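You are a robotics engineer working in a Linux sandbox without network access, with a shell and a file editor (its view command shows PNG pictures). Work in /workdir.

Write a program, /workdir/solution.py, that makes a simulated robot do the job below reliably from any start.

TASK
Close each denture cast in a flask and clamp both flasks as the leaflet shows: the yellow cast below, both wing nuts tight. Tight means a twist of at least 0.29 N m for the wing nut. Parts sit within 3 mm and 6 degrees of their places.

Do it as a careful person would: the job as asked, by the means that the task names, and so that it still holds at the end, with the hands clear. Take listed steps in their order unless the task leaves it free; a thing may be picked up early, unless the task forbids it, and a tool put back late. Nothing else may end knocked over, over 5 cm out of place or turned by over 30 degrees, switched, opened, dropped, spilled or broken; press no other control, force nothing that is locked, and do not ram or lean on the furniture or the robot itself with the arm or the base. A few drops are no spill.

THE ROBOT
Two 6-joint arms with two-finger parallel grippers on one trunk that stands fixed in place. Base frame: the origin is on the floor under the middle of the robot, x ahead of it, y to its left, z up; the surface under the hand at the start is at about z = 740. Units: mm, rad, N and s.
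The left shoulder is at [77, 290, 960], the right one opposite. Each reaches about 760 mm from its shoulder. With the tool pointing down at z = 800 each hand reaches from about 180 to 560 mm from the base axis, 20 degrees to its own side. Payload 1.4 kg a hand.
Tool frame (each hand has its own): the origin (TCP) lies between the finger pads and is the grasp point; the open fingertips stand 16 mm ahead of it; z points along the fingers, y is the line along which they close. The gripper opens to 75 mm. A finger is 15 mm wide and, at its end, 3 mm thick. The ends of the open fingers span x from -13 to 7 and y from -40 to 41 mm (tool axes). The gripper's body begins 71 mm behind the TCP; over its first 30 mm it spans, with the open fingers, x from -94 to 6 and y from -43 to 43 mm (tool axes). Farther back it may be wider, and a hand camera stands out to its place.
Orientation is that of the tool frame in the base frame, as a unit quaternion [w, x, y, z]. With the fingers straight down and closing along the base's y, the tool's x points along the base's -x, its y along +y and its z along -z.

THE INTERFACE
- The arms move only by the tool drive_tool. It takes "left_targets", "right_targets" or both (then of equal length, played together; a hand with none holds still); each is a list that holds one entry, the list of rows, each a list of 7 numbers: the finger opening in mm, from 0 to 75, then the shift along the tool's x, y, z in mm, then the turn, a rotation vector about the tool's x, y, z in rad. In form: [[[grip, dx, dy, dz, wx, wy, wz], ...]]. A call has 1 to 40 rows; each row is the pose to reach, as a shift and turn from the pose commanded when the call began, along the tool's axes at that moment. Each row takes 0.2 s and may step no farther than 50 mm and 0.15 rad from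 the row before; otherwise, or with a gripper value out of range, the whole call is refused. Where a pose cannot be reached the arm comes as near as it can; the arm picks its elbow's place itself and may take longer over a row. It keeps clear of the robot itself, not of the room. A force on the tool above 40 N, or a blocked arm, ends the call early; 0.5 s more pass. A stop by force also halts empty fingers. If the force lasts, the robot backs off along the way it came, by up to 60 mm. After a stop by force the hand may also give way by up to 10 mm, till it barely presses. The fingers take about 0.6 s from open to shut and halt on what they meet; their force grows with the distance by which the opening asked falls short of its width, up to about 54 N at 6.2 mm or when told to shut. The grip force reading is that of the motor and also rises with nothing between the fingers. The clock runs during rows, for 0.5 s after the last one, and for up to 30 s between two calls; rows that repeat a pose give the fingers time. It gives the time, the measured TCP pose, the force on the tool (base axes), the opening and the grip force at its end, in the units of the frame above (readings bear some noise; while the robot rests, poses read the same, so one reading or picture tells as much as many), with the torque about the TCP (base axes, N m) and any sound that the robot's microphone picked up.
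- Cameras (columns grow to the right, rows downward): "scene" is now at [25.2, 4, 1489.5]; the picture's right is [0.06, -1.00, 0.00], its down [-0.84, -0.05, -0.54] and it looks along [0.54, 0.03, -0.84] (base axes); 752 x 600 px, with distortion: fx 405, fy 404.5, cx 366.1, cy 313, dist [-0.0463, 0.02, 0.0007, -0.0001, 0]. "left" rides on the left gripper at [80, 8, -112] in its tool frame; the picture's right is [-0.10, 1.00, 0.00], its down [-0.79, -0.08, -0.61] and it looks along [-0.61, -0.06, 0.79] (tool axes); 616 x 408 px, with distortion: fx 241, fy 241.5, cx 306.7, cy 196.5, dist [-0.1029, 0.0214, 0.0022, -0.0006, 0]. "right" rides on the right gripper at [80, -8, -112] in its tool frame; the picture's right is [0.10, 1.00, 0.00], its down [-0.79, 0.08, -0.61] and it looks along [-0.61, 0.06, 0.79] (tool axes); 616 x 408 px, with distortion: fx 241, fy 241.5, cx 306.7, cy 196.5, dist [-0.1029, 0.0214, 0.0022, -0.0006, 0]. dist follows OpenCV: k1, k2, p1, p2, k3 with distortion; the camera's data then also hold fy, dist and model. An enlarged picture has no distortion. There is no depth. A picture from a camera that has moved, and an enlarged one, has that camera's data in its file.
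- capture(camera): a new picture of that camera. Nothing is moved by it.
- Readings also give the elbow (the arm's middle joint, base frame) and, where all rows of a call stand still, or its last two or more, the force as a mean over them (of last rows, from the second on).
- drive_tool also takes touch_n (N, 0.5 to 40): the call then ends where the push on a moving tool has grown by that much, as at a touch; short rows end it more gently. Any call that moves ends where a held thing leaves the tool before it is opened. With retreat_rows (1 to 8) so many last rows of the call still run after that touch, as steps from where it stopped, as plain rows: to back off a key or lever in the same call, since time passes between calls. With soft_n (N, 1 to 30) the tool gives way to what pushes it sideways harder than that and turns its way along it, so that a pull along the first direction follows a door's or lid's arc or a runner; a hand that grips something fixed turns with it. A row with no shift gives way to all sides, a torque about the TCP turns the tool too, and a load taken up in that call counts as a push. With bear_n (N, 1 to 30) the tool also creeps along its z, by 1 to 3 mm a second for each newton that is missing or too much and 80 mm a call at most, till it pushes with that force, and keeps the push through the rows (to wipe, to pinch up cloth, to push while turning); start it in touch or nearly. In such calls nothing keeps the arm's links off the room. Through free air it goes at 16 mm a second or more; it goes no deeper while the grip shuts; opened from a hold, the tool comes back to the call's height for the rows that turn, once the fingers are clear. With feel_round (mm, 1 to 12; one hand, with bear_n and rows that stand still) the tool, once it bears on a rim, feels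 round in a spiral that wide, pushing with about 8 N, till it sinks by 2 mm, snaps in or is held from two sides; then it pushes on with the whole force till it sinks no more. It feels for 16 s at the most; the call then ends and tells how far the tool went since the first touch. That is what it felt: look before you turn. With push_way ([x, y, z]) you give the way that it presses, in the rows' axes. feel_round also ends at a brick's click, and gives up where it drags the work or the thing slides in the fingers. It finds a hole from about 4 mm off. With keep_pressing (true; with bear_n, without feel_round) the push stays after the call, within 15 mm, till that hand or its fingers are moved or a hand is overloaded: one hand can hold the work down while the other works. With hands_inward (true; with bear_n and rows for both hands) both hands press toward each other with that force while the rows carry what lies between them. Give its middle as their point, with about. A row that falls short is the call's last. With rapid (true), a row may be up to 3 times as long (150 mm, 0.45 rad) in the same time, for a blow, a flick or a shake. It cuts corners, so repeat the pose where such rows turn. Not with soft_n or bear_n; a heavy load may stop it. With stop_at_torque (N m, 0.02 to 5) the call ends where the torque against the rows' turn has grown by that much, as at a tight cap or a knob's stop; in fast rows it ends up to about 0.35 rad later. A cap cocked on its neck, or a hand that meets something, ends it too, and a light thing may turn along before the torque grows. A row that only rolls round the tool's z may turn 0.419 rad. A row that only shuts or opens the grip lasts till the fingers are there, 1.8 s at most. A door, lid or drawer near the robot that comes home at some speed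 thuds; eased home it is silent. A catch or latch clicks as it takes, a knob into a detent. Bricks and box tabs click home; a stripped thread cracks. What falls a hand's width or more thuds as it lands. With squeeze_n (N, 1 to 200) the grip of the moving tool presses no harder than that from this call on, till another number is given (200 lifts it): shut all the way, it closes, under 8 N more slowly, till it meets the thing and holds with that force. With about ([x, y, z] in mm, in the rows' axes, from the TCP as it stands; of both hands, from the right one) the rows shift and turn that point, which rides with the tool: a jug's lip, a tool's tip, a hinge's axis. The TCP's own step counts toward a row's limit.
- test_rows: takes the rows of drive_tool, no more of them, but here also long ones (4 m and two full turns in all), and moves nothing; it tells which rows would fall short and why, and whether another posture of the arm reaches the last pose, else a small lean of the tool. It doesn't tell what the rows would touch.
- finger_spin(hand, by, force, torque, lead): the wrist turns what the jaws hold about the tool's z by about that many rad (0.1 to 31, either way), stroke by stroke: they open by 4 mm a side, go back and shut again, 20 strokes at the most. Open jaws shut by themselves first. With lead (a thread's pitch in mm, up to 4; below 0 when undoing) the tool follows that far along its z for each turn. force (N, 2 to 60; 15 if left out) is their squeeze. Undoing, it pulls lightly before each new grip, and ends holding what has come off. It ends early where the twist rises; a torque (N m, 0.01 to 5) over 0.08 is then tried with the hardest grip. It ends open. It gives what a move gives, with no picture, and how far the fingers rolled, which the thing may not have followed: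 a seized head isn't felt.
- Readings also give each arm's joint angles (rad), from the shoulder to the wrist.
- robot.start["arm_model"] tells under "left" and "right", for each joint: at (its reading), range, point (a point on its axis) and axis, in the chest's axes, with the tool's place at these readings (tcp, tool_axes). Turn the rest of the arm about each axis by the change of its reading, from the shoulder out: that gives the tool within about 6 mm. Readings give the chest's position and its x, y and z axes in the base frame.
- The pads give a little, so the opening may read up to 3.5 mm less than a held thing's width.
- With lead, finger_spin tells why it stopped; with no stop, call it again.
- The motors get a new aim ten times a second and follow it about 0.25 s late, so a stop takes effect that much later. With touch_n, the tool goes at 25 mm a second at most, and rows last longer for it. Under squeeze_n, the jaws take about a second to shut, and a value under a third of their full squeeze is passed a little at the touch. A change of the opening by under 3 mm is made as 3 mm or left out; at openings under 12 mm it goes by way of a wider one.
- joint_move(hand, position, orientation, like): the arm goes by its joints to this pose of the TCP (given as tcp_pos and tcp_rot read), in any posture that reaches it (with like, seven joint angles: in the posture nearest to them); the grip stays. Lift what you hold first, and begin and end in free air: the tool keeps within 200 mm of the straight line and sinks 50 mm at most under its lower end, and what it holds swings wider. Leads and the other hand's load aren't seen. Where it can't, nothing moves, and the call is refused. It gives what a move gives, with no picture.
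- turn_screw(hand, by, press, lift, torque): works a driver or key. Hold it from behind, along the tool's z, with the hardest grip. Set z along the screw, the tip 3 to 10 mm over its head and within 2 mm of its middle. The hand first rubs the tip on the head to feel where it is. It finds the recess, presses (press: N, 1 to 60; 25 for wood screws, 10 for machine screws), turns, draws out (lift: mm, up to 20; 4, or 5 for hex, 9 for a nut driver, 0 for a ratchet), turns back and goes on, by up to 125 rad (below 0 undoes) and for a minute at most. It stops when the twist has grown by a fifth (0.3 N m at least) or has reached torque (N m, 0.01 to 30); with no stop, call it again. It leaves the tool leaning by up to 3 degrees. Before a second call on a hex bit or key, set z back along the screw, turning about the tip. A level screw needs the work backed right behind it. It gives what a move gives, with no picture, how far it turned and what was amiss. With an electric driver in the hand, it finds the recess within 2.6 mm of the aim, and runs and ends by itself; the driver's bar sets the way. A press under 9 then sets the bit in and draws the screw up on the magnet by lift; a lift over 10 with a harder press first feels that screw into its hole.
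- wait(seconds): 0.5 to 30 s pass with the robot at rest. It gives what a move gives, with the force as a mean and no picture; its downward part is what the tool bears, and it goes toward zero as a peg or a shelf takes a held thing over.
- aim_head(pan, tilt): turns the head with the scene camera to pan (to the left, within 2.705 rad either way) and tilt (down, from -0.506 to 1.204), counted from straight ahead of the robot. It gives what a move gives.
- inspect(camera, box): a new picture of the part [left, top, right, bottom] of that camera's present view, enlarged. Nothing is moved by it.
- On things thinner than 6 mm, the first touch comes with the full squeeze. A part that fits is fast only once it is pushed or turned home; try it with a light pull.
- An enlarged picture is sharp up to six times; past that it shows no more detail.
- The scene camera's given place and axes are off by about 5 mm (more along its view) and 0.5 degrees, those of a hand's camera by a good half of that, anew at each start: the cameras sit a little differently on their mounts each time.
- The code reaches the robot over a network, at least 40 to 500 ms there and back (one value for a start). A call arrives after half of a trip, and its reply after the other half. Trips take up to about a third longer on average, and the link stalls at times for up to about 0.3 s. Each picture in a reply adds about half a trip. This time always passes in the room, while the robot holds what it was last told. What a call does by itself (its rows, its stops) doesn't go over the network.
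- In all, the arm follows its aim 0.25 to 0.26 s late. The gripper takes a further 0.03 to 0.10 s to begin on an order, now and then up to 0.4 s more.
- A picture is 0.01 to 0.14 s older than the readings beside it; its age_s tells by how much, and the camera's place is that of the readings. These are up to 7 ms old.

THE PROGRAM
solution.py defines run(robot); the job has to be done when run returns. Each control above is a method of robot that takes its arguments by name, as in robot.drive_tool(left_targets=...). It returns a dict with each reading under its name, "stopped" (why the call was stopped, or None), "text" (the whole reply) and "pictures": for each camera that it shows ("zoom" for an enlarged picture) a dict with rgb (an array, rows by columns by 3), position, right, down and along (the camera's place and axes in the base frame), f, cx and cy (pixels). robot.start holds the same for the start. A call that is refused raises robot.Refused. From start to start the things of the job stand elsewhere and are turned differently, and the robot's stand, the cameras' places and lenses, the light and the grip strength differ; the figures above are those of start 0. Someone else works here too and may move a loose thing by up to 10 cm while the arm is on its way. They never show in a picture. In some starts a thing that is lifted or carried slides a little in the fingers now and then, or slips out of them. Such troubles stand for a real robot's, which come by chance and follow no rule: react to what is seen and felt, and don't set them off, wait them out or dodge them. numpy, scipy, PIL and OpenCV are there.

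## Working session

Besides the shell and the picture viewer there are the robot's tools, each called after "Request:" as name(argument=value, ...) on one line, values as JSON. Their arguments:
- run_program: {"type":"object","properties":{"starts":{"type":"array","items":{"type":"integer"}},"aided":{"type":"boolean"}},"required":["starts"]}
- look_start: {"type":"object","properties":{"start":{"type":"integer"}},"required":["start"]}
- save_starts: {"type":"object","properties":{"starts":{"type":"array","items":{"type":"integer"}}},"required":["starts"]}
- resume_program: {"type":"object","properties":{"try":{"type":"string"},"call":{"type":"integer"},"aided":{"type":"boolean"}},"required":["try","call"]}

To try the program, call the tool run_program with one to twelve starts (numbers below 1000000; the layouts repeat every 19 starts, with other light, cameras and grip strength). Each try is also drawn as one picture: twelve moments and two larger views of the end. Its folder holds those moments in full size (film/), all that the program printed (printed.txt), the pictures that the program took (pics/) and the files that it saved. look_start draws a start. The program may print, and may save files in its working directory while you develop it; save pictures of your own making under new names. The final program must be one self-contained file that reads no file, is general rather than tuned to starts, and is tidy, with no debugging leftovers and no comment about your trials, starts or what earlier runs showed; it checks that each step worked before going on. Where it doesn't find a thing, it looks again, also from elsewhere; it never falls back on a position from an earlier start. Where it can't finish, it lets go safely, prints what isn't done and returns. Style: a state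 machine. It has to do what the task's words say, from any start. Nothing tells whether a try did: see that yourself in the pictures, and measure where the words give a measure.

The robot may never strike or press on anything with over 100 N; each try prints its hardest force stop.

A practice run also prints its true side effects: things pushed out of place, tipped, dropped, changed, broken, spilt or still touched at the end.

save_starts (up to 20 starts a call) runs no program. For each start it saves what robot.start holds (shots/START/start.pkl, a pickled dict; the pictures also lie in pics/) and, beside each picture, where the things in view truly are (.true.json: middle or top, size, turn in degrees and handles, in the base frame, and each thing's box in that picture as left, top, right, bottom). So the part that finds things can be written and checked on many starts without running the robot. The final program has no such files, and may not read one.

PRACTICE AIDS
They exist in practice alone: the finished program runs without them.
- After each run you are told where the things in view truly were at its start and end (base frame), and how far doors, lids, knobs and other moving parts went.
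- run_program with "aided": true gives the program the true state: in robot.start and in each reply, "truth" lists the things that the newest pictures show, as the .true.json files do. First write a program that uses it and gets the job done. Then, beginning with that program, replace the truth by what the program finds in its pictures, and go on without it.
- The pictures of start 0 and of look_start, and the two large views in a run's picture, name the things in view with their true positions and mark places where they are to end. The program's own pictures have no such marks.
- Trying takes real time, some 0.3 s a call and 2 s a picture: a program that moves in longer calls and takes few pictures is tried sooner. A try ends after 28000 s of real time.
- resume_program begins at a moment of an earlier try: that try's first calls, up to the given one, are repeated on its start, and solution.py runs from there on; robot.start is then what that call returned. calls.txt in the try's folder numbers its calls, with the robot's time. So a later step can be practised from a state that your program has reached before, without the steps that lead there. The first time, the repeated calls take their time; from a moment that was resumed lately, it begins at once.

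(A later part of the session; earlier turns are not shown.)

```bash
cd /workdir/dev; cat act.py
```

```text
from plan import *
# ---------------------------------------------------------------- what the hands do

SQUEEZE = {'yellow cast': 25, 'blue cast': 25, 'spring': 25}
# Twists beyond the wrist's friction, N m; the job asks for 0.29.
SNUG, NEARLY_TIGHT, TIGHT = 0.12, 0.42, 0.5
NUT_OPENING, NUT_GRIP_HEIGHT, THREAD_PITCH, YOKE_TOP = 62.0, 21.0, 1.5, 183.3
SHAKES = np.array([(3, 0, 0, 0, -0.02, 0), (-3, 0, 0, 0, 0.02, 0), (0, 3, 0, 0.02, 0, 0.01), (0, -3, 0, -0.02, 0, -0.01), [0] * 6])


def weighing(*spread):
    return np.sqrt(information(spread))


class Screw:
    """A nut on its post, the arm that turns it, and the twist that it last resisted with."""

    def __init__(self, arm, nut):
        self.arm, self.nut = arm, nut
        self.heading, self.twist, self.idle = heading_from(arm, arm.tool()), 0.0, []

    def grip(self, heading):
        """The tool's pose on the nut at a heading."""
        if self.arm.held:
            return self.nut.T @ pose(rot_z(heading - self.heading)) @ inv(self.arm.hold)
        return self.nut.T @ pose(rot_z(heading - self.wings()) @ DOWN, NUT_GRIP_HEIGHT * UP)

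    def wings(self):
        out = self.arm.outward(self.nut.T[:3, 3])
        return yaw_of(self.nut.T) - math.atan2(out[1], out[0])

    def start_over(self):
        """Sets the heading to the earliest one of a stroke that is in line with the wings."""
        self.heading = HALF_STROKE - (HALF_STROKE - self.wings()) % math.pi

    def advance(self, heading):
        angle = heading - self.heading
        self.nut.move(self.nut.T @ pose(rot_z(angle), (0, 0, THREAD_PITCH * angle / (2 * math.pi))))
        self.heading = heading

    def height(self):
        return self.nut.T[2, 3] - TABLE - YOKE_TOP

    def step(self, twist):
        """How far to turn before feeling the twist again."""
        if self.twist > 0.08:
            return rad(np.clip(50 * (twist - self.twist), 8, 20))
        return rad(100 if self.height() > 1.5 else 50)


class Hands:
    """The arms' skills.  Each raises Trouble if its check fails."""

    def __init__(self, robot):
        self.bench, self.drive = Bench(), Drive(robot)
        self.eyes, self.arms = Eyes(robot, self.bench), self.drive.arms

    def other(self, arm):
        return self.arms[arm is self.arms[0]]

    def travel(self, arm, goal, short=0.0):
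        """Goes round what is in the way to a posture or tool pose, or stops that far short of it."""
        goal = arm.nearest(goal) if goal.ndim == 2 else goal
        if leeway(goal) < -0.03:
            raise Trouble('a pose is out of reach')
        other = self.other(arm)
        cloud = np.vstack([self.bench.cloud(), hand_points(other, other.tool(), other.opening)])
        doubt = math.sqrt(np.trace(arm.camera(goal)[1][:3, :3]))
        stops = [arm.q, *way_to(arm, goal, self.bench, cloud, 15 + doubt)]
        end = arm.tool(goal)[:3, 3]
        while short and len(stops) > 1 and norm(arm.tool(stops[-1])[:3, 3] - end) < short:
            step = stops[-2] - stops[-1]
            stops[-1:] = [stops[-1] + 0.03 * unit(step)] if norm(step) > 0.03 else []
        legs = [swing(arm, a, b) for a, b in zip(stops, stops[1:])]
        if legs:
            self.drive.follow({arm: np.vstack([np.vstack([leg, leg[-1]]) for leg in legs])[:-1]})

    def park(self, *arms):
        for arm in arms:
            if norm(arm.q - PARKED[arm.side]) > 0.2:
                self.travel(arm, PARKED[arm.side])

    def slide(self, arm, T, stride=12.0, free=True):
        self.drive.follow({arm: straight(arm, T, stride)}, free)

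    def rise(self, arm, height):
        self.slide(arm, shift(z=height) @ arm.tool(), free=False)

    def settle(self, arm, T, weights, tries=3):
        for _ in range(tries):
            tool = arm.tool()
            step = correction(arm.q, arm.motion(tool[:3, 3]), gap(T, tool), weights)
            if not step.any():
                break
            self.drive.follow({arm: (arm.q + step)[None]})

    def let_go(self, arm, opening):
        """Opens the hand without strain in the arm; returns what it held."""
        part, arm.held, arm.load_sag = arm.held, None, np.zeros(6)
        part.move(arm.tool() @ arm.hold)
        self.drive.relax([arm])
        self.drive.grip([arm], min(opening, 75.0))
        return part

    def approach(self, arm, part, grasp):
        """Brings the open fingers round a part."""
        eyes = self.eyes
        clearance = part.cloud[:, 2].max() + 9 - apply(part.T @ grasp.T, (0, 0, 16))[2]
        self.slide(arm, shift(z=clearance) @ part.T @ grasp.T)
        if not eyes.look_at(arm, [part], around_hand(arm, part)):
            eyes.look_around(arm, part)
            raise Trouble(f'the {part.kind} is not where it was')
        self.settle(arm, shift(z=clearance) @ part.T @ grasp.T, weighing(1.5, 1.5, 5, 3, 3, 2))
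        self.slide(arm, part.T @ grasp.T, 8)
        self.settle(arm, part.T @ grasp.T, weighing(1.2, 1.2, 1.2, 3, 3, 2), 3)
        miss = gap(inv(part.T @ grasp.T) @ arm.tool(), np.eye(4))
        log('at grasp', deg(miss))  #DBG
        if norm(miss[:3]) > 6:
            part.botched.append(grasp)
            self.rise(arm, 45)
            raise Trouble(f'the fingers did not get round the {part.kind}')
        return miss

    def take(self, move):
        arm, part, grasp = move.arm, move.part, move.grasp
        self.park(self.other(arm))
        arm.grip, planned = grasp.opening, part.T
        cloud = self.bench.cloud()
        above = [arm.joints(shift(z=z) @ part.T @ grasp.T) for z in (75, 60, 45)]
        self.travel(arm, next((q for q in above if leeway(q) > 0.02 and travel_room(arm, q, cloud) > 12),
                              shift(z=45) @ part.T @ grasp.T))
        self.eyes.look_around(arm, part)
        if part not in self.bench.loose or norm(gap(part.T, planned) * (1, 1, 1, 60, 60, 60)) > 12:
            raise Trouble(f'the {part.kind} has been moved')
        miss = self.approach(arm, part, grasp)
        self.drive.grip([arm], 0.0, SQUEEZE.get(part.kind, 200))
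        log('gripped', part.kind, arm.opening, 'of', grasp.width, 'force', DBG['reply'][arm.name + '_finger_force'])  #DBG
        self.bench.loose.remove(part)
        arm.held, arm.hold = part, inv(grasp.closed @ nudged(np.eye(4), miss * (1, 0, 1, 0, 1, 0)))
        low = arm.tool()
        if -5 < arm.opening - grasp.width < 4:
            self.rise(arm, 28)
            if self.eyes.feel_out(arm, self.eyes.enlarged(arm.name, self.eyes.hand(arm), around_hand(arm, part))):
                return
            self.slide(arm, low, free=False)
        part.botched.append(grasp)
        self.put_back(arm, grasp.opening)
        raise Trouble(f'the {part.kind} is not well in the hand')

    def put_back(self, arm, opening):
        """Lets go of a part that stands on something, and looks where it is."""
        part = self.let_go(arm, opening)
        if part.T[2, 3] < TABLE + 10:
            part.move(levelled(part.T))
        self.bench.loose.append(part)
        self.rise(arm, 45)
        self.eyes.look_around(arm, part)

    def set_down(self, move):
        arm = move.arm
        self.travel(arm, shift(z=28) @ move.goal @ inv(arm.hold))
        self.eyes.look_around(arm)
        self.settle(arm, shift(z=28) @ move.goal @ inv(arm.hold), weighing(3, 3, 8, 2, 2, 4), 2)
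        self.slide(arm, shift(z=-4) @ move.goal @ inv(arm.hold), 8, free=False)
        move.part.botched, move.part.places = [], move.part.places + [move.goal]
        self.put_back(arm, move.grasp.opening)

    def sight(self, arm, target):
        """Finds the held part's pose against the clamp and what is on it."""
        part, eyes = arm.held, self.eyes
        corners = part.shape.hull.corners
        points = np.vstack([apply(arm.tool() @ arm.hold, corners), apply(target, block(-35, 35, -35, 35, -25, 0)),
                            apply(shift(z=-20) @ target, corners)])
        view = eyes.enlarged(arm.name, eyes.hand(arm), points)
        found = eyes.locate(arm, view, self.bench.stack)
        shot('at', view, self.bench.bodies + view.camera.riders)  #DBG
        if not (eyes.feel_out(arm, view) and (part.kind in ('plate', 'yoke') and eyes.overlook(arm) or found)):
            raise Trouble(f'the {part.kind} or its seat does not show')
        return arm.tool() @ arm.hold

    def miss_of(self, part, T, target):
        """The step from a part's pose to the nearest pose that is as good as the target."""
        miss = gap(target, T)
        if part.kind in ('spring', 'nut'):
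            miss = gap(target @ pose(rot_z(yaw_of(T) - yaw_of(target))), T)
        return miss

    def line_up(self, arm, entry, hover):
        """Steers the held part to where lowering the upper arm alone takes it to the entry."""
        part = arm.held
        tolerance = 0.8 if part.kind in ('bottom', 'yellow cast', 'blue cast') else 0.5
        weights = weighing(tolerance, tolerance, 2.5, *[2.5 if part.kind == 'spring' else 1.3] * 2,
                           60 * tolerance / part.shape.radius)
        for _ in range(8):
            T = self.sight(arm, entry)
            J = arm.motion(T[:3, 3])
            arc = J[:, 1] / J[2, 1]
            along_arc = np.eye(6) - np.outer(arc * (1, 1, 0, 1, 1, 1), np.eye(6)[2])
            miss = self.miss_of(part, T, entry) + hover * arc
            step = correction(arm.q, J, miss, weights @ along_arc)
            log('line up', deg(along_arc @ miss), 'step', step * 1000)  #DBG
            if not step.any():
                break
            self.drive.follow({arm: (arm.q + step)[None]})

    def lower(self, arm, entry, seat):
        """Lowers the held part into its entry by the upper arm alone, and leans on it."""
        T = arm.tool() @ arm.hold
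        per_mm = -np.eye(6)[1] / arm.motion(T[:3, 3])[2, 1]
        inside, depth = T[2, 3] - entry[2, 3] + 1.5, min(entry[2, 3] - seat[2, 3], 7)
        path = arm.q + np.outer((inside / 2, inside, inside + depth), per_mm)
        aims = np.where(per_mm != 0, arm.aims(path), arm.aim)
        pressed = aims[-1] + arm.strain(-2 * UP, T[:3, 3])
        self.drive.send({arm: [aims[0], aims[1], aims[1], aims[2], pressed, pressed]})

    def sink(self, arm, seat):
        """Takes the held part down the posts in short steps, and shakes it where it sticks."""
        sticking = 0
        while sticking < 3:
            T = arm.tool() @ arm.hold
            height = T[2, 3] - seat[2, 3]
            if height < 2.5:
                return
            depth = min(height + 1, 6 if sticking else 18)
            shakes = np.repeat(SHAKES, 2, 0) if sticking else np.zeros((0, 6))
            poses = [levelled(T, T[2, 3] - share * depth) for share in eased(depth, 7)]
            poses += [nudged(poses[-1], shake) for shake in shakes] + poses[-1:]
            path = reached(arm, [T @ inv(arm.hold) for T in poses])
            aims = arm.aims(path) + arm.strain(-2 * UP, T[:3, 3])
            self.drive.send({arm: [*aims[:-1], aims[-2]]})
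            sunk = T[2, 3] - (arm.tool() @ arm.hold)[2, 3]
            log('sink', float(height), float(sunk), deg(gap(arm.tool() @ arm.hold, seat)), arm.force)  #DBG
            sticking = sticking + 1 if sunk < depth / 2 else 0

    def put_on(self, move):
        """Seats the held part on the clamp."""
        arm, part, seat = move.arm, move.part, move.goal
        entry = shift(z=STEPS[len(self.bench.clamp.riders)][2]) @ seat
        self.travel(arm, shift(z=13) @ entry @ inv(arm.hold), 90)
        self.eyes.look_around(arm)
        self.travel(arm, shift(z=13) @ entry @ inv(arm.hold))
        for _ in range(4):
            self.line_up(arm, entry, 6)
            self.lower(arm, entry, seat)
            if entry[2, 3] > seat[2, 3] + 8:
                self.sink(arm, seat)
            log('lowered', deg(self.miss_of(part, arm.tool() @ arm.hold, seat)), arm.force)  #DBG
            miss = self.miss_of(part, self.sight(arm, seat), seat)
            log('seen   ', deg(miss), truth_near(part.middle))  #DBG
            if near_seat(part, miss * (1, 1, 1, 0.7, 0.7, 1)):
                return
            self.lift_off(move)
        raise Trouble(f'the {part.kind} does not go on')

    def leave(self, move):
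        """Lets go of the part on the clamp."""
        self.bench.loose.append(self.let_go(move.arm, move.grasp.width + RELEASE + 2))
        self.rise(move.arm, max(25, STEPS[len(self.bench.clamp.riders)][2] - 15))

    def check(self, move):
        """Looks whether a part that was let go over the clamp sits as it should; if not, it stays loose."""
        arm, part, seat, bench = move.arm, move.part, move.goal, self.bench
        for guess in (part.T, seat, part.T):
            part.move(guess)
            points = np.vstack([part.cloud, part.cloud - 25 * UP, part.T[:3, 3] + block(-40, 40, -40, 40, 0, 0)])
            view = self.eyes.look_at(arm, bench.stack, points)
            if (view and self.eyes.fit_part(view, part, information(np.ones(6)), (1.2, 3, 7), 0.52, 0.38)
                    and (part.T[2, 3] > seat[2, 3] - 6 or part.kind in ('spring', 'nut'))):
                break
            self.rise(arm, 12)
        else:
            bench.loose.remove(part)
            raise Trouble(f'the {part.kind} does not show on the clamp')
        miss = self.miss_of(part, part.T, seat)
        log('SITS', part.kind, deg(miss), part.T[:3, 3], truth_near(part.middle))  #DBG
        if not near_seat(part, miss) or part.kind == 'nut':
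            raise Trouble(f'the {part.kind} sits badly')
        part.move(levelled(part.T, seat[2, 3]))
        bench.loose.remove(part)
        bench.clamp.riders.append(part)

    def lift_off(self, move):
        """Raises the held part over what guides it, if it is on the clamp."""
        arm = move.arm
        offset = (arm.tool() @ arm.hold)[:3, 3] - move.goal[:3, 3]
        height = STEPS[len(self.bench.clamp.riders)][2] + 9 - offset[2]
        if norm(offset[:2]) < 30 and height > 0:
            self.rise(arm, height)

    def lower_away(self, arm):
        """Lowers what a hand still holds till it stands on something, and lets go."""
        path = straight(arm, shift(z=TABLE - 3 - (arm.tool() @ arm.hold)[2, 3]) @ arm.tool())
        try:
            self.drive.follow({arm: path}, False, touch_n=10)
        except Stopped:
            pass
        self.let_go(arm, arm.opening + 16)

    def free(self, arm):
        """Opens a hand that carries nothing, and raises it if it is at work."""
        if arm.opening > arm.grip + 2 or arm.grip == 0:
            self.drive.relax([arm])
            self.drive.grip([arm], min(arm.opening + 16, 75.0))
        if travel_room(arm, arm.q, self.bench.cloud()) < 12:
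            self.rise(arm, 30)

    def roll(self, screw, start, end, stride):
        """The path on which the hand turns about a nut."""
        return reached(screw.arm, [screw.grip(start + share * (end - start)) for share in eased(abs(end - start), stride)])

    def turn(self, screw, end, push=0.0):
        """Turns the gripped nut on to a heading; returns the twist that is read there."""
        arm, nut = screw.arm, screw.nut
        rapid = not push and screw.heading - end > rad(60)
        path = self.roll(screw, screw.heading, end, 0.3 if rapid else 0.11)
        aims = arm.aims(path) + [arm.strain(-push * UP, nut.T[:3, 3], q) for q in path]
        try:
            self.drive.send({arm: [*aims, aims[-1], aims[-1]]}, rapid=rapid, stop_at_torque=0.9)
        except Stopped:
            end, screw.twist = heading_from(arm, arm.tool()), NEARLY_TIGHT
            raise
        finally:
            screw.advance(end)
        log('turn', round(math.degrees(end)), (arm.q - path[-1]) * 1000, arm.force, arm.torque * 100, arm.opening)  #DBG
        return arm.torque[2]

    def start_thread(self, move):
        """Gives the nut on the post's tip its first half turn, and tries it with a light pull."""
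        arm, nut = move.arm, move.part
        nut.move(flat(*move.goal[:2, 3], yaw_of(nut.T), nut.T[2, 3]))
        screw = Screw(arm, nut)
        first = screw.heading
        for end in np.linspace(first, -HALF_STROKE, 4)[1:]:
            screw.idle.append(self.turn(screw, end, 5))
            if screw.idle[-1] > 0.4:
                self.turn(screw, first + 0.1)
                raise Trouble('the nut is cocked on its post')
        self.drive.relax([arm])
        low = arm.tool()[2, 3]
        self.rise(arm, 8)
        log('pull', arm.tool()[2, 3] - low, arm.force)  #DBG
        if arm.tool()[2, 3] > low + 2.5:
            raise Trouble('the thread has not taken')
        threaded = nut.T
        self.let_go(arm, NUT_OPENING).move(threaded)
        self.bench.clamp.riders.append(nut)
        return screw

    def see_nut(self, screw):
        """Finds how a nut on its post stands and how far it has come down."""
        arm, nut = screw.arm, screw.nut
        points = np.vstack([around_hand(arm, nut), apply(nut.T, block(-35, 35, -35, 35, -25, 0))])
        view = self.eyes.look_at(arm, [body for body in self.bench.stack if body is not nut], points)
        expected = nut.T
        for turn in np.radians([0, 30, -30, 60, -60, 90]) if view else []:
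            nut.move(expected @ pose(rot_z(turn)))
            if self.eyes.fit_part(view, nut, information((0.8, 0.8, 0.8, 0.5, 0.5, 7)), (1, 2), 0.5, 0.44):
                break
        else:
            nut.move(expected)
            raise Trouble('the nut does not show on its post')
        nut.move(levelled(nut.T, nut.T[2, 3]))
        log('nut', nut.T[:3, 3], math.degrees(yaw_of(nut.T)), truth_near(nut.middle))  #DBG

    def regrip(self, screw):
        """Takes a nut on its post between the wings, as early in the stroke as they allow."""
        arm = screw.arm
        arm.grip = NUT_OPENING
        if norm(arm.tool()[:3, 3] - screw.grip(0)[:3, 3]) > 10:
            self.park(self.other(arm))
            screw.start_over()
            self.travel(arm, shift(z=32) @ screw.grip(screw.heading))
            self.eyes.look_around(arm)
            self.see_nut(screw)
            screw.start_over()
            self.settle(arm, shift(z=32) @ screw.grip(screw.heading), weighing(2, 2, 8, 4, 4, 6), 2)
            self.slide(arm, screw.grip(screw.heading), 8)
        for _ in range(4):
            screw.start_over()
            heading = heading_from(arm, arm.tool())
            if abs(heading - screw.heading) > rad(6):
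                self.drive.follow({arm: self.roll(screw, heading, screw.heading, 0.3)}, False, rapid=True)
            self.see_nut(screw)
            if abs(wrap(screw.wings() - heading_from(arm, arm.tool()), math.pi)) < rad(9):
                break
        screw.heading = heading_from(arm, arm.tool())
        self.settle(arm, screw.grip(screw.heading), weighing(1.8, 1.8, 1.5, 3, 3, 5), 5)
        self.drive.grip([arm], 0.0)
        log('regrip', arm.opening, deg(gap(arm.tool(), screw.grip(screw.heading))))  #DBG
        if not 15 < arm.opening < 23:
            raise Trouble('the fingers did not close on the nut')

    def wind(self, screw, twist):
        """Turns a nut on its post for one stroke, or till it resists with this twist."""
        self.regrip(screw)
        first = screw.heading  #DBG
        while screw.heading > -HALF_STROKE and screw.twist < twist:
            reading = self.turn(screw, max(screw.heading - screw.step(twist), -HALF_STROKE))
            screw.twist = max(reading - np.median(screw.idle), screw.twist - 0.15)
            if screw.height() > 3:
                screw.idle.append(reading)
        self.drive.relax([screw.arm])
        self.drive.grip([screw.arm], NUT_OPENING)
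        log('wound', round(math.degrees(first - screw.heading)), 'twist', float(screw.twist), 'height', float(screw.height()))  #DBG

    def rake(self, rake):
        """Draws a part nearer."""
        arm, part = rake.arm, rake.part
        self.park(self.other(arm))
        arm.grip, planned = rake.opening, part.T
        self.travel(arm, shift(z=45) @ rake.start())
        self.eyes.look_around(arm, part)
        if part not in self.bench.loose or norm(gap(part.T, planned) * (1, 1, 1, 60, 60, 60)) > 20:
            raise Trouble(f'the {part.kind} has been moved')
        self.slide(arm, shift(z=20) @ rake.start())
        self.settle(arm, shift(z=20) @ rake.start(), weighing(3, 3, 5, 4, 4, 4))
        self.slide(arm, rake.start(), 8)
        self.settle(arm, rake.start(), weighing(3, 3, 1.5, 4, 4, 4))
        self.slide(arm, shift(*-(rake.length + 8) * rake.way) @ rake.start(), free=False)
        self.slide(arm, shift(*10 * rake.way + 45 * UP) @ arm.tool(), free=False)
        part.move(shift(*-rake.length * rake.way) @ part.T)

    def pull(self, drag):
        """Pulls the clamp to where the hands reach its top."""
        clamp, drive = self.bench.clamp, self.drive
        for arm in self.arms:
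            arm.grip = 50.0
            self.travel(arm, drag.grips(clamp.T)[arm] @ shift(z=-62))
            if not self.eyes.look_around(arm, clamp):
                raise Trouble('the clamp is not where it was')
        grips = drag.grips(clamp.T)
        try:
            drive.follow({arm: straight(arm, grips[arm]) for arm in self.arms})
            for arm in self.arms:
                self.settle(arm, grips[arm], weighing(3, 3, 4, 4, 4, 4))
            drive.grip(self.arms, 0.0)
            log('posts', [arm.opening for arm in self.arms])  #DBG
            if not all(5 < arm.opening < 13 for arm in self.arms):
                raise Trouble('the hands did not get hold of the posts')
            self.haul(drag)
        finally:
            drive.relax(self.arms)
            drive.grip(self.arms, 50.0)
            drive.follow({arm: straight(arm, arm.tool() @ shift(z=-58), 20) for arm in self.arms}, False)

    def haul(self, drag):
        """Moves the gripped clamp to its goal, aiming beyond it by what the arms fall short."""
        clamp = self.bench.clamp
        start, aim = clamp.T, drag.goal
        for _ in range(3):
            step = gap(aim, start)
            poses = [nudged(start, share * step) for share in eased(norm(step[:3]) + 70 * abs(step[5]), 10)]
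            try:
                self.drive.follow({arm: reached(arm, [drag.grips(T)[arm] for T in poses]) for arm in self.arms}, False)
            finally:
                low, high = (apply(arm.tool(), (0, 0, -POST_GRIP_DEPTH)) for arm in sorted(self.arms, key=drag.posts.get))
                clamp.move(flat(*(low + high)[:2] / 2, math.atan2(*(high - low)[1::-1])))
            miss = gap(drag.goal, clamp.T)
            log('dragged', deg(miss), [arm.force for arm in self.arms])  #DBG
            if norm(miss[:2]) < 6 and abs(miss[5]) < rad(5):
                break
            start, aim = aim, nudged(aim, miss)


def near_seat(part, miss):
    if part.kind == 'spring':
        return norm(miss[:2]) < 5 and abs(miss[2]) < 7
    return norm(miss[:2]) < 2.6 and abs(miss[2]) < 2.6 and norm(miss[3:]) < rad(4)


def around_hand(arm, part):
    """Points that frame a part and the fingertips."""
    return np.vstack([part.cloud[::5], apply(arm.tool(), block(-22, 22, -25, 25, 5, 25))])
```

```bash
cd /workdir/dev; cat plan.py
```

```text
from eyes import *
# ---------------------------------------------------------------- planning

PARKED = {side: np.array([1.15 * side, -0.1, 1.75, 1.2, 0.0, 0.0]) for side in (1, -1)}
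RELEASE = 6.0
HALF_STROKE = rad(100)


class Trouble(Exception):
    """A step did not work out."""


def stepping_stones(arm, q):
    """Postures above and behind a posture."""
    T = arm.tool(q)
    out = arm.outward(T[:3, 3])
    for (back, up), way in itertools.product(((0, 35), (0, 80), (60, 25), (120, 25), (90, 90), (0, 150), (60, 220)),
                                             (out, np.array([1.0, 0, 0]))):
        tipped = (nudged(T, np.r_[up * UP - back * way, pitch * np.cross(out, UP)]) for pitch in (0, 0.2, 0.45, 0.8))
        stone = next((stone for stone in map(arm.joints, tipped) if leeway(stone) > 0.02), None)
        if stone is not None and (back or way is out):
            yield stone


def low_stones(arm, goal, chance):
    """Postures round about the way to a goal that keep the load near the table, and others right above them."""
    for share in np.clip(chance.uniform(-0.3, 1.5, 130), 0, 1):
        T = arm.tool(arm.q + share * (goal - arm.q))
        place = T[:3, 3] + chance.normal(0, (75, 75, 0))
        turn = np.cross(arm.outward(T[:3, 3]), arm.outward(place))[2] + chance.normal(0, 0.25)
        T = pose(rot_z(turn) @ T[:3, :3], place)
        height = apply(T @ arm.hold, arm.held.shape.hull.corners)[:, 2].min() - TABLE
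        for drop in [height - chance.choice((28, 28, 60))] + [0] * int(share in (0, 1) and height > 70):
            stone = arm.nearest(shift(z=-drop) @ T)
            if leeway(stone) > 0.02:
                yield stone


def peril(bench, part, starts):
    """For the straight lines between the starts, how badly the part would land if it slipped on its way."""
    tops = np.zeros(GRID.shape[:2], np.float32)
    cloud = bench.cloud()
    np.maximum.at(tops, cell_of(cloud[cloud[:, 0] > 200]), cloud[cloud[:, 0] > 200, 2] - TABLE)
    tops = cv2.dilate(tops, disc(part.shape.high[1] + 8))
    shares = np.linspace(0.05, 0.95, 8)[:, None]
    points = (starts[:, None, None] * (1 - shares) + starts[:, None] * shares).reshape(-1, 3)
    height, below = np.maximum(points[:, 2] - TABLE, 0), tops[cell_of(points)]
    near_edge = np.clip(50 + 0.25 * height - bench.free[cell_of(points)], 0, None) / 12
    return (height / 70 + near_edge + 1.0 * (below > 0) + 12 * (below > height + 5)).reshape(len(starts), len(starts), -1).mean(2)


def way_to(arm, goal, bench, cloud, margin=18.0):
    """Postures to go through to a goal, clear of the cloud; what is carried stays low and over the table."""
    chance = np.random.default_rng(int(margin))
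    between = arm.q + chance.uniform(0, 1, (80, 1)) * (goal - arm.q)
    between += chance.normal((0, -0.25, 0, 0.2, 0, 0), (0.25, 0.25, 0.3, 0.25, 0.1, 0.4), (80, 6))
    nodes = np.array([arm.q, goal, *stepping_stones(arm, arm.q), *stepping_stones(arm, goal),
                      *[q for q in between if leeway(q) > 0.02], *(low_stones(arm, goal, chance) if arm.held else ())])
    ends = [(arm.tool(q)[:3, 3], travel_room(arm, q, cloud)) for q in nodes[:2]]

    def clear(q):
        place = arm.tool(q)[:3, 3]
        needs = [min(room - 2.5 + 0.12 * norm(place - end), max(room - 3, 9) + 0.2 * max(norm(place - end) - 80, 0))
                 for end, room in ends]
        return travel_room(arm, q, cloud) > min(margin, *needs)

    nodes = nodes[[k < 2 or clear(q) for k, q in enumerate(nodes)]]
    places = np.array([arm.tool(q)[:3, 3] for q in nodes])
    lengths = norm(places[:, None] - places, axis=2) + 120 * norm(nodes[:, None] - nodes, axis=2)
    costs, checked = 150 + lengths, set()
    if arm.held:
        feet = np.array([apply(arm.tool(q) @ arm.hold, arm.held.shape.middle * (1, 1, 0)) for q in nodes])
        costs += 1.5 * (norm(feet[:, None] - feet, axis=2) + 40) * peril(bench, arm.held, feet)
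    for _ in range(700):
        route, before = [1], dijkstra(costs, indices=0, return_predecessors=True)[1]
        if before[1] < 0:
            break
        while route[0]:
            route.insert(0, before[route[0]])
        for a, b in zip(route, route[1:]):
            samples = chance.permutation(np.linspace(nodes[a], nodes[b], 3 + int(lengths[a, b] / 14))[1:-1])
            if (a, b) not in checked and not all(map(clear, samples)):
                costs[a, b] = costs[b, a] = np.inf
                break
            checked.add((a, b))
        else:
            return nodes[route[1:]]
    if margin > 5:
        return way_to(arm, goal, bench, cloud, margin / 2)
    raise Trouble('no clear way for the arm')


def awkwardness(arm, T, opening, cloud, rise=45.0):
    """How badly a tool pose suits an arm that comes from above; infinite if not at all."""
    poses, postures = [T, shift(z=rise) @ T], []
    for T in poses:
        postures.append(arm.joints(T))
        if leeway(postures[-1]) < 0.02:
            return np.inf
    near, room = cloud[abs(cloud - T[:3, 3]).max(1) < 330], 99.0
    for T, q in zip(poses, postures):
        room = min(room, finger_room(T, opening, near) + 5, hand_room(arm.side, T, opening, near), link_room(arm.side, q, near))
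        if room < 6:
            return np.inf
    roll, lean, cramp = abs(postures[0][5]), abs(postures[0][4]), max(0.12 - min(map(leeway, postures)), 0)
    return 0.15 * roll + 0.5 * lean + max(16 - room, 0) / 5 + 8 * cramp + 1.5 * stretch(postures[0])


def heading_from(arm, T):
    """How far a downward tool is turned from pointing its camera at the shoulder."""
    out = arm.outward(T[:3, 3])
    return wrap(yaw_of(T @ pose(DOWN)) - math.atan2(out[1], out[0]))


class Move:
    """A part, the arm and grasp to take it with, and where it goes: to its seat, or elsewhere on the table."""

    def __init__(self, cost, part, arm, grasp, goal=None, to_seat=False):
        self.cost, self.part, self.arm, self.grasp, self.goal, self.to_seat = cost, part, arm, grasp, goal, to_seat


def by_cost(moves):
    return sorted((move for move in moves if move.cost < np.inf), key=lambda move: move.cost)


def pickups(arms, part, cloud):
    def failures(grasp):
        return sum(norm(gap(grasp.T, other.T) * (1, 1, 1, 40, 40, 40)) < 18 for other in part.botched)

    return by_cost(Move(grasp.cost + failures(grasp) + awkwardness(arm, part.T @ grasp.T, grasp.opening, cloud), part, arm, grasp)
                   for arm in arms for grasp in GRASPS[part.kind])


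def seats(bench):
    """The poses at which the next part may go on."""
    placed = bench.clamp.riders
    kind, height, _ = STEPS[len(placed)]
    if kind in ('spring', 'nut'):
        posts = [bench.clamp.T @ shift(x, 0, height) for x in POSTS]
        return [post @ pose(rot_z(yaw)) for post in posts for yaw in np.arange(0, 2 * math.pi, rad(15 if kind == 'nut' else 45))
                if not any(other.kind == kind and norm(other.T[:2, 3] - post[:2, 3]) < 30 for other in placed)]
    below = bench.clamp if kind in ('bottom', 'plate', 'yoke') else [part for part in placed if part.kind != kind
                                                                     and not part.kind.endswith('cast')][-1]
    return [levelled(below.T, TABLE + height) @ pose(rot_z(yaw)) for yaw in np.arange(0, 6, PERIOD.get(kind, 7))]


def seating(bench, move, cloud):
    """The move carried on to the best of the seats."""
    kind, _, entry = STEPS[len(bench.clamp.riders)]
    arm, grasp = move.arm, move.grasp
    goals = [goal for goal in seats(bench) if kind != 'nut' or rad(70) < heading_from(arm, goal @ grasp.T) < HALF_STROKE]
    costs = [(awkwardness(arm, goal @ grasp.T, grasp.width + RELEASE, cloud, entry + 15), goal) for goal in goals]
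    cost, goal = min(costs, key=lambda item: item[0], default=(np.inf, None))
    return Move(move.cost + 1.5 * cost, move.part, arm, grasp, goal, True)


def resting_places(bench, part, cloud, keep_clear, liking):
    """Free poses on the table, in the order of their spots' liking."""
    shape = part.shape
    spots = GRID[::12, ::12][bench.free[::12, ::12] > 35]
    taken = cKDTree(np.vstack([cloud[cloud[:, 2] < TABLE + 100], keep_clear])[:, :2])
    spots = spots[taken.query(spots)[0] > shape.high[1] + 22]
    for T in part.places[-3:]:
        spots = spots[norm(spots - T[:2, 3], axis=1) > 10]
    rim = thinned(shape.cloud * (1, 1, 0), 8)
    for spot in spots[np.argsort(liking(spots))][:90]:
        poses = [flat(*spot, yaw_of(part.T) + turn) for turn in np.arange(0, 2 * math.pi, rad(30))]
        yield [T for T in poses if taken.query(apply(T, rim)[:, :2])[0].min() > 22
               and bench.free[cell_of(apply(T, rim))].min() > 12]


def relay(bench, part, starts, ends, cloud, keep_clear):
    """A move to a place on the table from which one of the ends, if any are given, can take the part on."""
    def liking(spots):
        handy = np.min([abs(norm(spots - (60, 300 * move.arm.side), axis=1) - 380) for move in ends or starts], 0)
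        return norm(spots - part.T[:2, 3], axis=1) + 3 * np.maximum(handy - 60, 0) + 4 * np.maximum(95.0 - bench.free[cell_of(spots)], 0)

    def cost_at(T, moves):
        within_reach = (move for move in moves if leeway(move.arm.joints(T @ move.grasp.closed)) > 0.05)
        return next(((move.cost + cost, move) for move in itertools.islice(within_reach, 5)
                     for cost in [awkwardness(move.arm, T @ move.grasp.closed, move.grasp.opening, cloud)] if cost < 2),
                    (np.inf, None))

    found = []
    for rank, poses in enumerate(resting_places(bench, part, cloud, keep_clear, liking)):
        for T in poses:
            onward = cost_at(T, ends)[0] if ends else 0
            cost, start = cost_at(T, starts) if onward < np.inf else (np.inf, None)
            if start:
                found.append(Move(2 + len(part.places) + cost + onward + 0.03 * rank, part, start.arm, start.grasp, T))
        if len(found) > 12:
            break
    return by_cost(found)[:1]


def around(body, margin):
    """Points that keep other parts at a distance from a body."""
    a = np.linspace(0, 2 * math.pi, 8, endpoint=False)
    return thinned((thinned(body.cloud * (1, 1, 0), 12)[:, None] + margin * level(np.c_[np.cos(a), np.sin(a)], 0)).reshape(-1, 3), 8)


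def next_move(bench, arms):
    """The best way to bring the leaflet's next part to its seat, or nearer to it."""
    kind = STEPS[len(bench.clamp.riders)][0]
    parts = [part for part in bench.loose if part.kind == kind]
    starts = {part: pickups(arms, part, bench.cloud(part)) for part in parts}
    direct = []
    for part in parts:
        cloud = bench.cloud(part)
        for start in [start for start in starts[part] if start.grasp.fit_to_place][:40]:
            if start.cost < min([move.cost for move in direct], default=np.inf):
                direct.append(seating(bench, start, cloud))
    direct = by_cost(direct)[:1]
    if direct and direct[0].cost < 3.5:
        return direct[0]
    cloud, keep_clear = bench.cloud(*parts), around(bench.clamp, 45)
    grasps = [grasp for grasp in GRASPS[kind] if grasp.fit_to_place][:4 if kind == 'spring' else 80]
    ends = by_cost(seating(bench, Move(grasp.cost, None, arm, grasp), cloud) for arm in arms for grasp in grasps)
    ends = [end for end in ends if end.cost < ends[0].cost + 1.5]
    for onward in (ends, []):
        moves = by_cost(direct + [move for part in parts if starts[part]
                                  for move in relay(bench, part, starts[part], onward, bench.cloud(part), keep_clear)])
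        if moves:
            return moves[0]
    return None


# ---------------------------------------------------------------- bringing the clamp within reach

POST_GRIP_HEIGHT, POST_GRIP_DEPTH, POST_GRIP_PITCH = 100.0, 10.0, rad(68)


def post_reach(T):
    """How far the farther of a clamp's posts is from the shoulder on its side."""
    posts = sorted(apply(T, [(x, 0, 0) for x in POSTS])[:, :2], key=lambda post: -post[1])
    return max(norm(post - (60, 300 * side)) for post, side in zip(posts, (1, -1)))


def post_grip(arm, post, splay):
    out = arm.outward(post)
    return pose(rot_z(math.atan2(out[1], out[0]) - arm.side * splay) @ rot_y(-POST_GRIP_PITCH) @ DOWN, post) @ shift(z=POST_GRIP_DEPTH)


class Drag:
    """Both hands pull the clamp by its posts to a goal; they are splayed while one post is behind the other."""

    def __init__(self, bench, arms, goal, splay):
        self.arms, self.goal, self.splay, start = arms, goal, splay, bench.clamp.T
        self.posts = dict(zip(arms, sorted(POSTS, key=lambda x: -apply(goal, (x, 0, 0))[1])))
        step = gap(goal, start)
        self.poses = [nudged(start, share * step) for share in np.linspace(0, 1, 3 + int(norm(step[:3]) / 25 + 4 * abs(step[5])))]
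        self.lane = np.vstack([around(Body('clamp', T), 6) for T in self.poses])
        lane = cKDTree(self.lane[:, :2])
        self.blockers = [part for part in bench.loose
                         if lane.query(part.cloud[:, :2])[0].min() < 14 or self.room(part.cloud) < 10]
        self.apart = min(hand_room(arm.side, grips[arm], 50, hand_points(other, grips[other], 50))
                         for grips in map(self.grips, self.poses) for arm, other in (arms, arms[::-1]))
        self.cost = (len(self.blockers) + abs(step[5]) + splay + norm(step[:3]) / 200
                     + max(post_reach(goal) - 375, 0) / 10 + max(38 - self.apart, 0) / 6)

    def grips(self, T):
        return {arm: post_grip(arm, apply(T, (x, 0, POST_GRIP_HEIGHT)), self.splay * abs(T[0, 0]))
                for arm, x in self.posts.items()}

    def room(self, cloud):
        return min(hand_room(arm.side, grip @ shift(z=-back), 50, cloud) for T in self.poses[::2] + self.poses[-1:]
                   for arm, grip in self.grips(T).items() for back in (0, 30))

    def possible(self):
        """Whether the arms reach all the way, clear of each other and of the other's post."""
        for T in self.poses:
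            grips = self.grips(T)
            for arm, other in (self.arms, self.arms[::-1]):
                post = apply(T, [(self.posts[other], 0, z) for z in range(0, 200, 5)])
                cloud = np.vstack([post, hand_points(other, grips[other], 50), SHOULDER_PLATE])
                if leeway(arm.joints(grips[arm])) < 0.02 or hand_room(arm.side, grips[arm], 50, cloud) < 12:
                    return False
        return True


def plan_drag(bench, arms):
    drags = []
    for yaw, y in itertools.product((-math.pi / 2, math.pi / 2), (0, -20, 20)):
        goals = [flat(x, y, yaw) for x in range(345, 420, 5) if bench.free[cell_of((x, y))] > 50]
        if goals and abs(wrap(yaw - yaw_of(bench.clamp.T))) < rad(130):
            splays = (0, 0.2, 0.4) if abs(bench.clamp.T[0, 0]) > 0.6 else (0,)
            drags += [Drag(bench, arms, goals[0], splay) for splay in splays]
    return next((drag for drag in by_cost(drags) if drag.possible()), None)


def clearing_move(bench, arms, drag):
    """The best move that takes a part out of the clamp's lane."""
    keep_clear = np.vstack([drag.lane, around(Body('clamp', drag.goal), 45)]
                           + [hand_points(arm, grip, 50) for T in drag.poses for arm, grip in drag.grips(T).items()])
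    keep_clear = keep_clear[keep_clear[:, 2] < TABLE + 55]
    for part in sorted(drag.blockers, key=lambda part: part.T[0, 3]):
        cloud = bench.cloud(part)
        starts = pickups(arms, part, cloud)
        for move in relay(bench, part, starts, [], cloud, keep_clear) if starts else []:
            return move
    return None


class Rake:
    """Fingertips set down behind a part that lies too far to be taken draw it nearer."""

    def __init__(self, arm, part, way, pitch, length):
        self.arm, self.part, self.way, self.pitch, self.length = arm, part, way, pitch, length
        self.opening = 60.0 if part.shape.radius > 70 else 25.0

    def start(self):
        """The tool's pose behind the part."""
        middle = self.part.middle
        beyond = ((self.part.cloud - middle) @ self.way).max() + 8 + 9 * math.tan(self.pitch)
        spot = (middle + beyond * self.way) * (1, 1, 0) + (TABLE + 3) * UP
        return Grasp(spot, math.atan2(self.way[1], self.way[0]), self.pitch, 0, 0).T

    def cost(self, cloud):
        lane = np.linspace(0, self.length + 20, 4)[:, None] * self.way
        swept = cKDTree(np.vstack([self.part.cloud[:, :2] - step[:2] for step in lane]))
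        if swept.query(cloud[cloud[:, 2] < TABLE + 30, :2])[0].min(initial=99) < 15:
            return np.inf
        return self.length / 100 + self.pitch + max(awkwardness(self.arm, shift(*-step) @ self.start(), self.opening, cloud)
                                                    for step in lane)


def plan_rake(bench, arms, part):
    cloud, rakes = bench.cloud(part), []
    for arm in arms:
        out = arm.outward(part.middle)
        ways = [rot_z(turn) @ out for turn in (0, -0.35, 0.35)]
        if part.shape.radius > 70:
            ways.append(part.T[:3, 1] * np.sign(part.T[:3, 1] @ out))
        for way in ways:
            surplus = norm(part.middle[:2] - (60, 300 * arm.side)) - 450
            for pitch, length in itertools.product(np.radians([30, 38, 45, 52]), (surplus, surplus / 2)):
                if way @ out > 0.7 and 20 < length < 300:
                    rake = Rake(arm, part, way, pitch, length)
                    askew = abs(way @ part.T[:3, 0]) * (part.shape.radius > 70)
                    rakes.append((rake.cost(cloud) + 3 * askew + 4 * (length < surplus), rake))
    cost, rake = min(rakes, key=lambda item: item[0], default=(np.inf, None))
    return rake if cost < np.inf else None
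```

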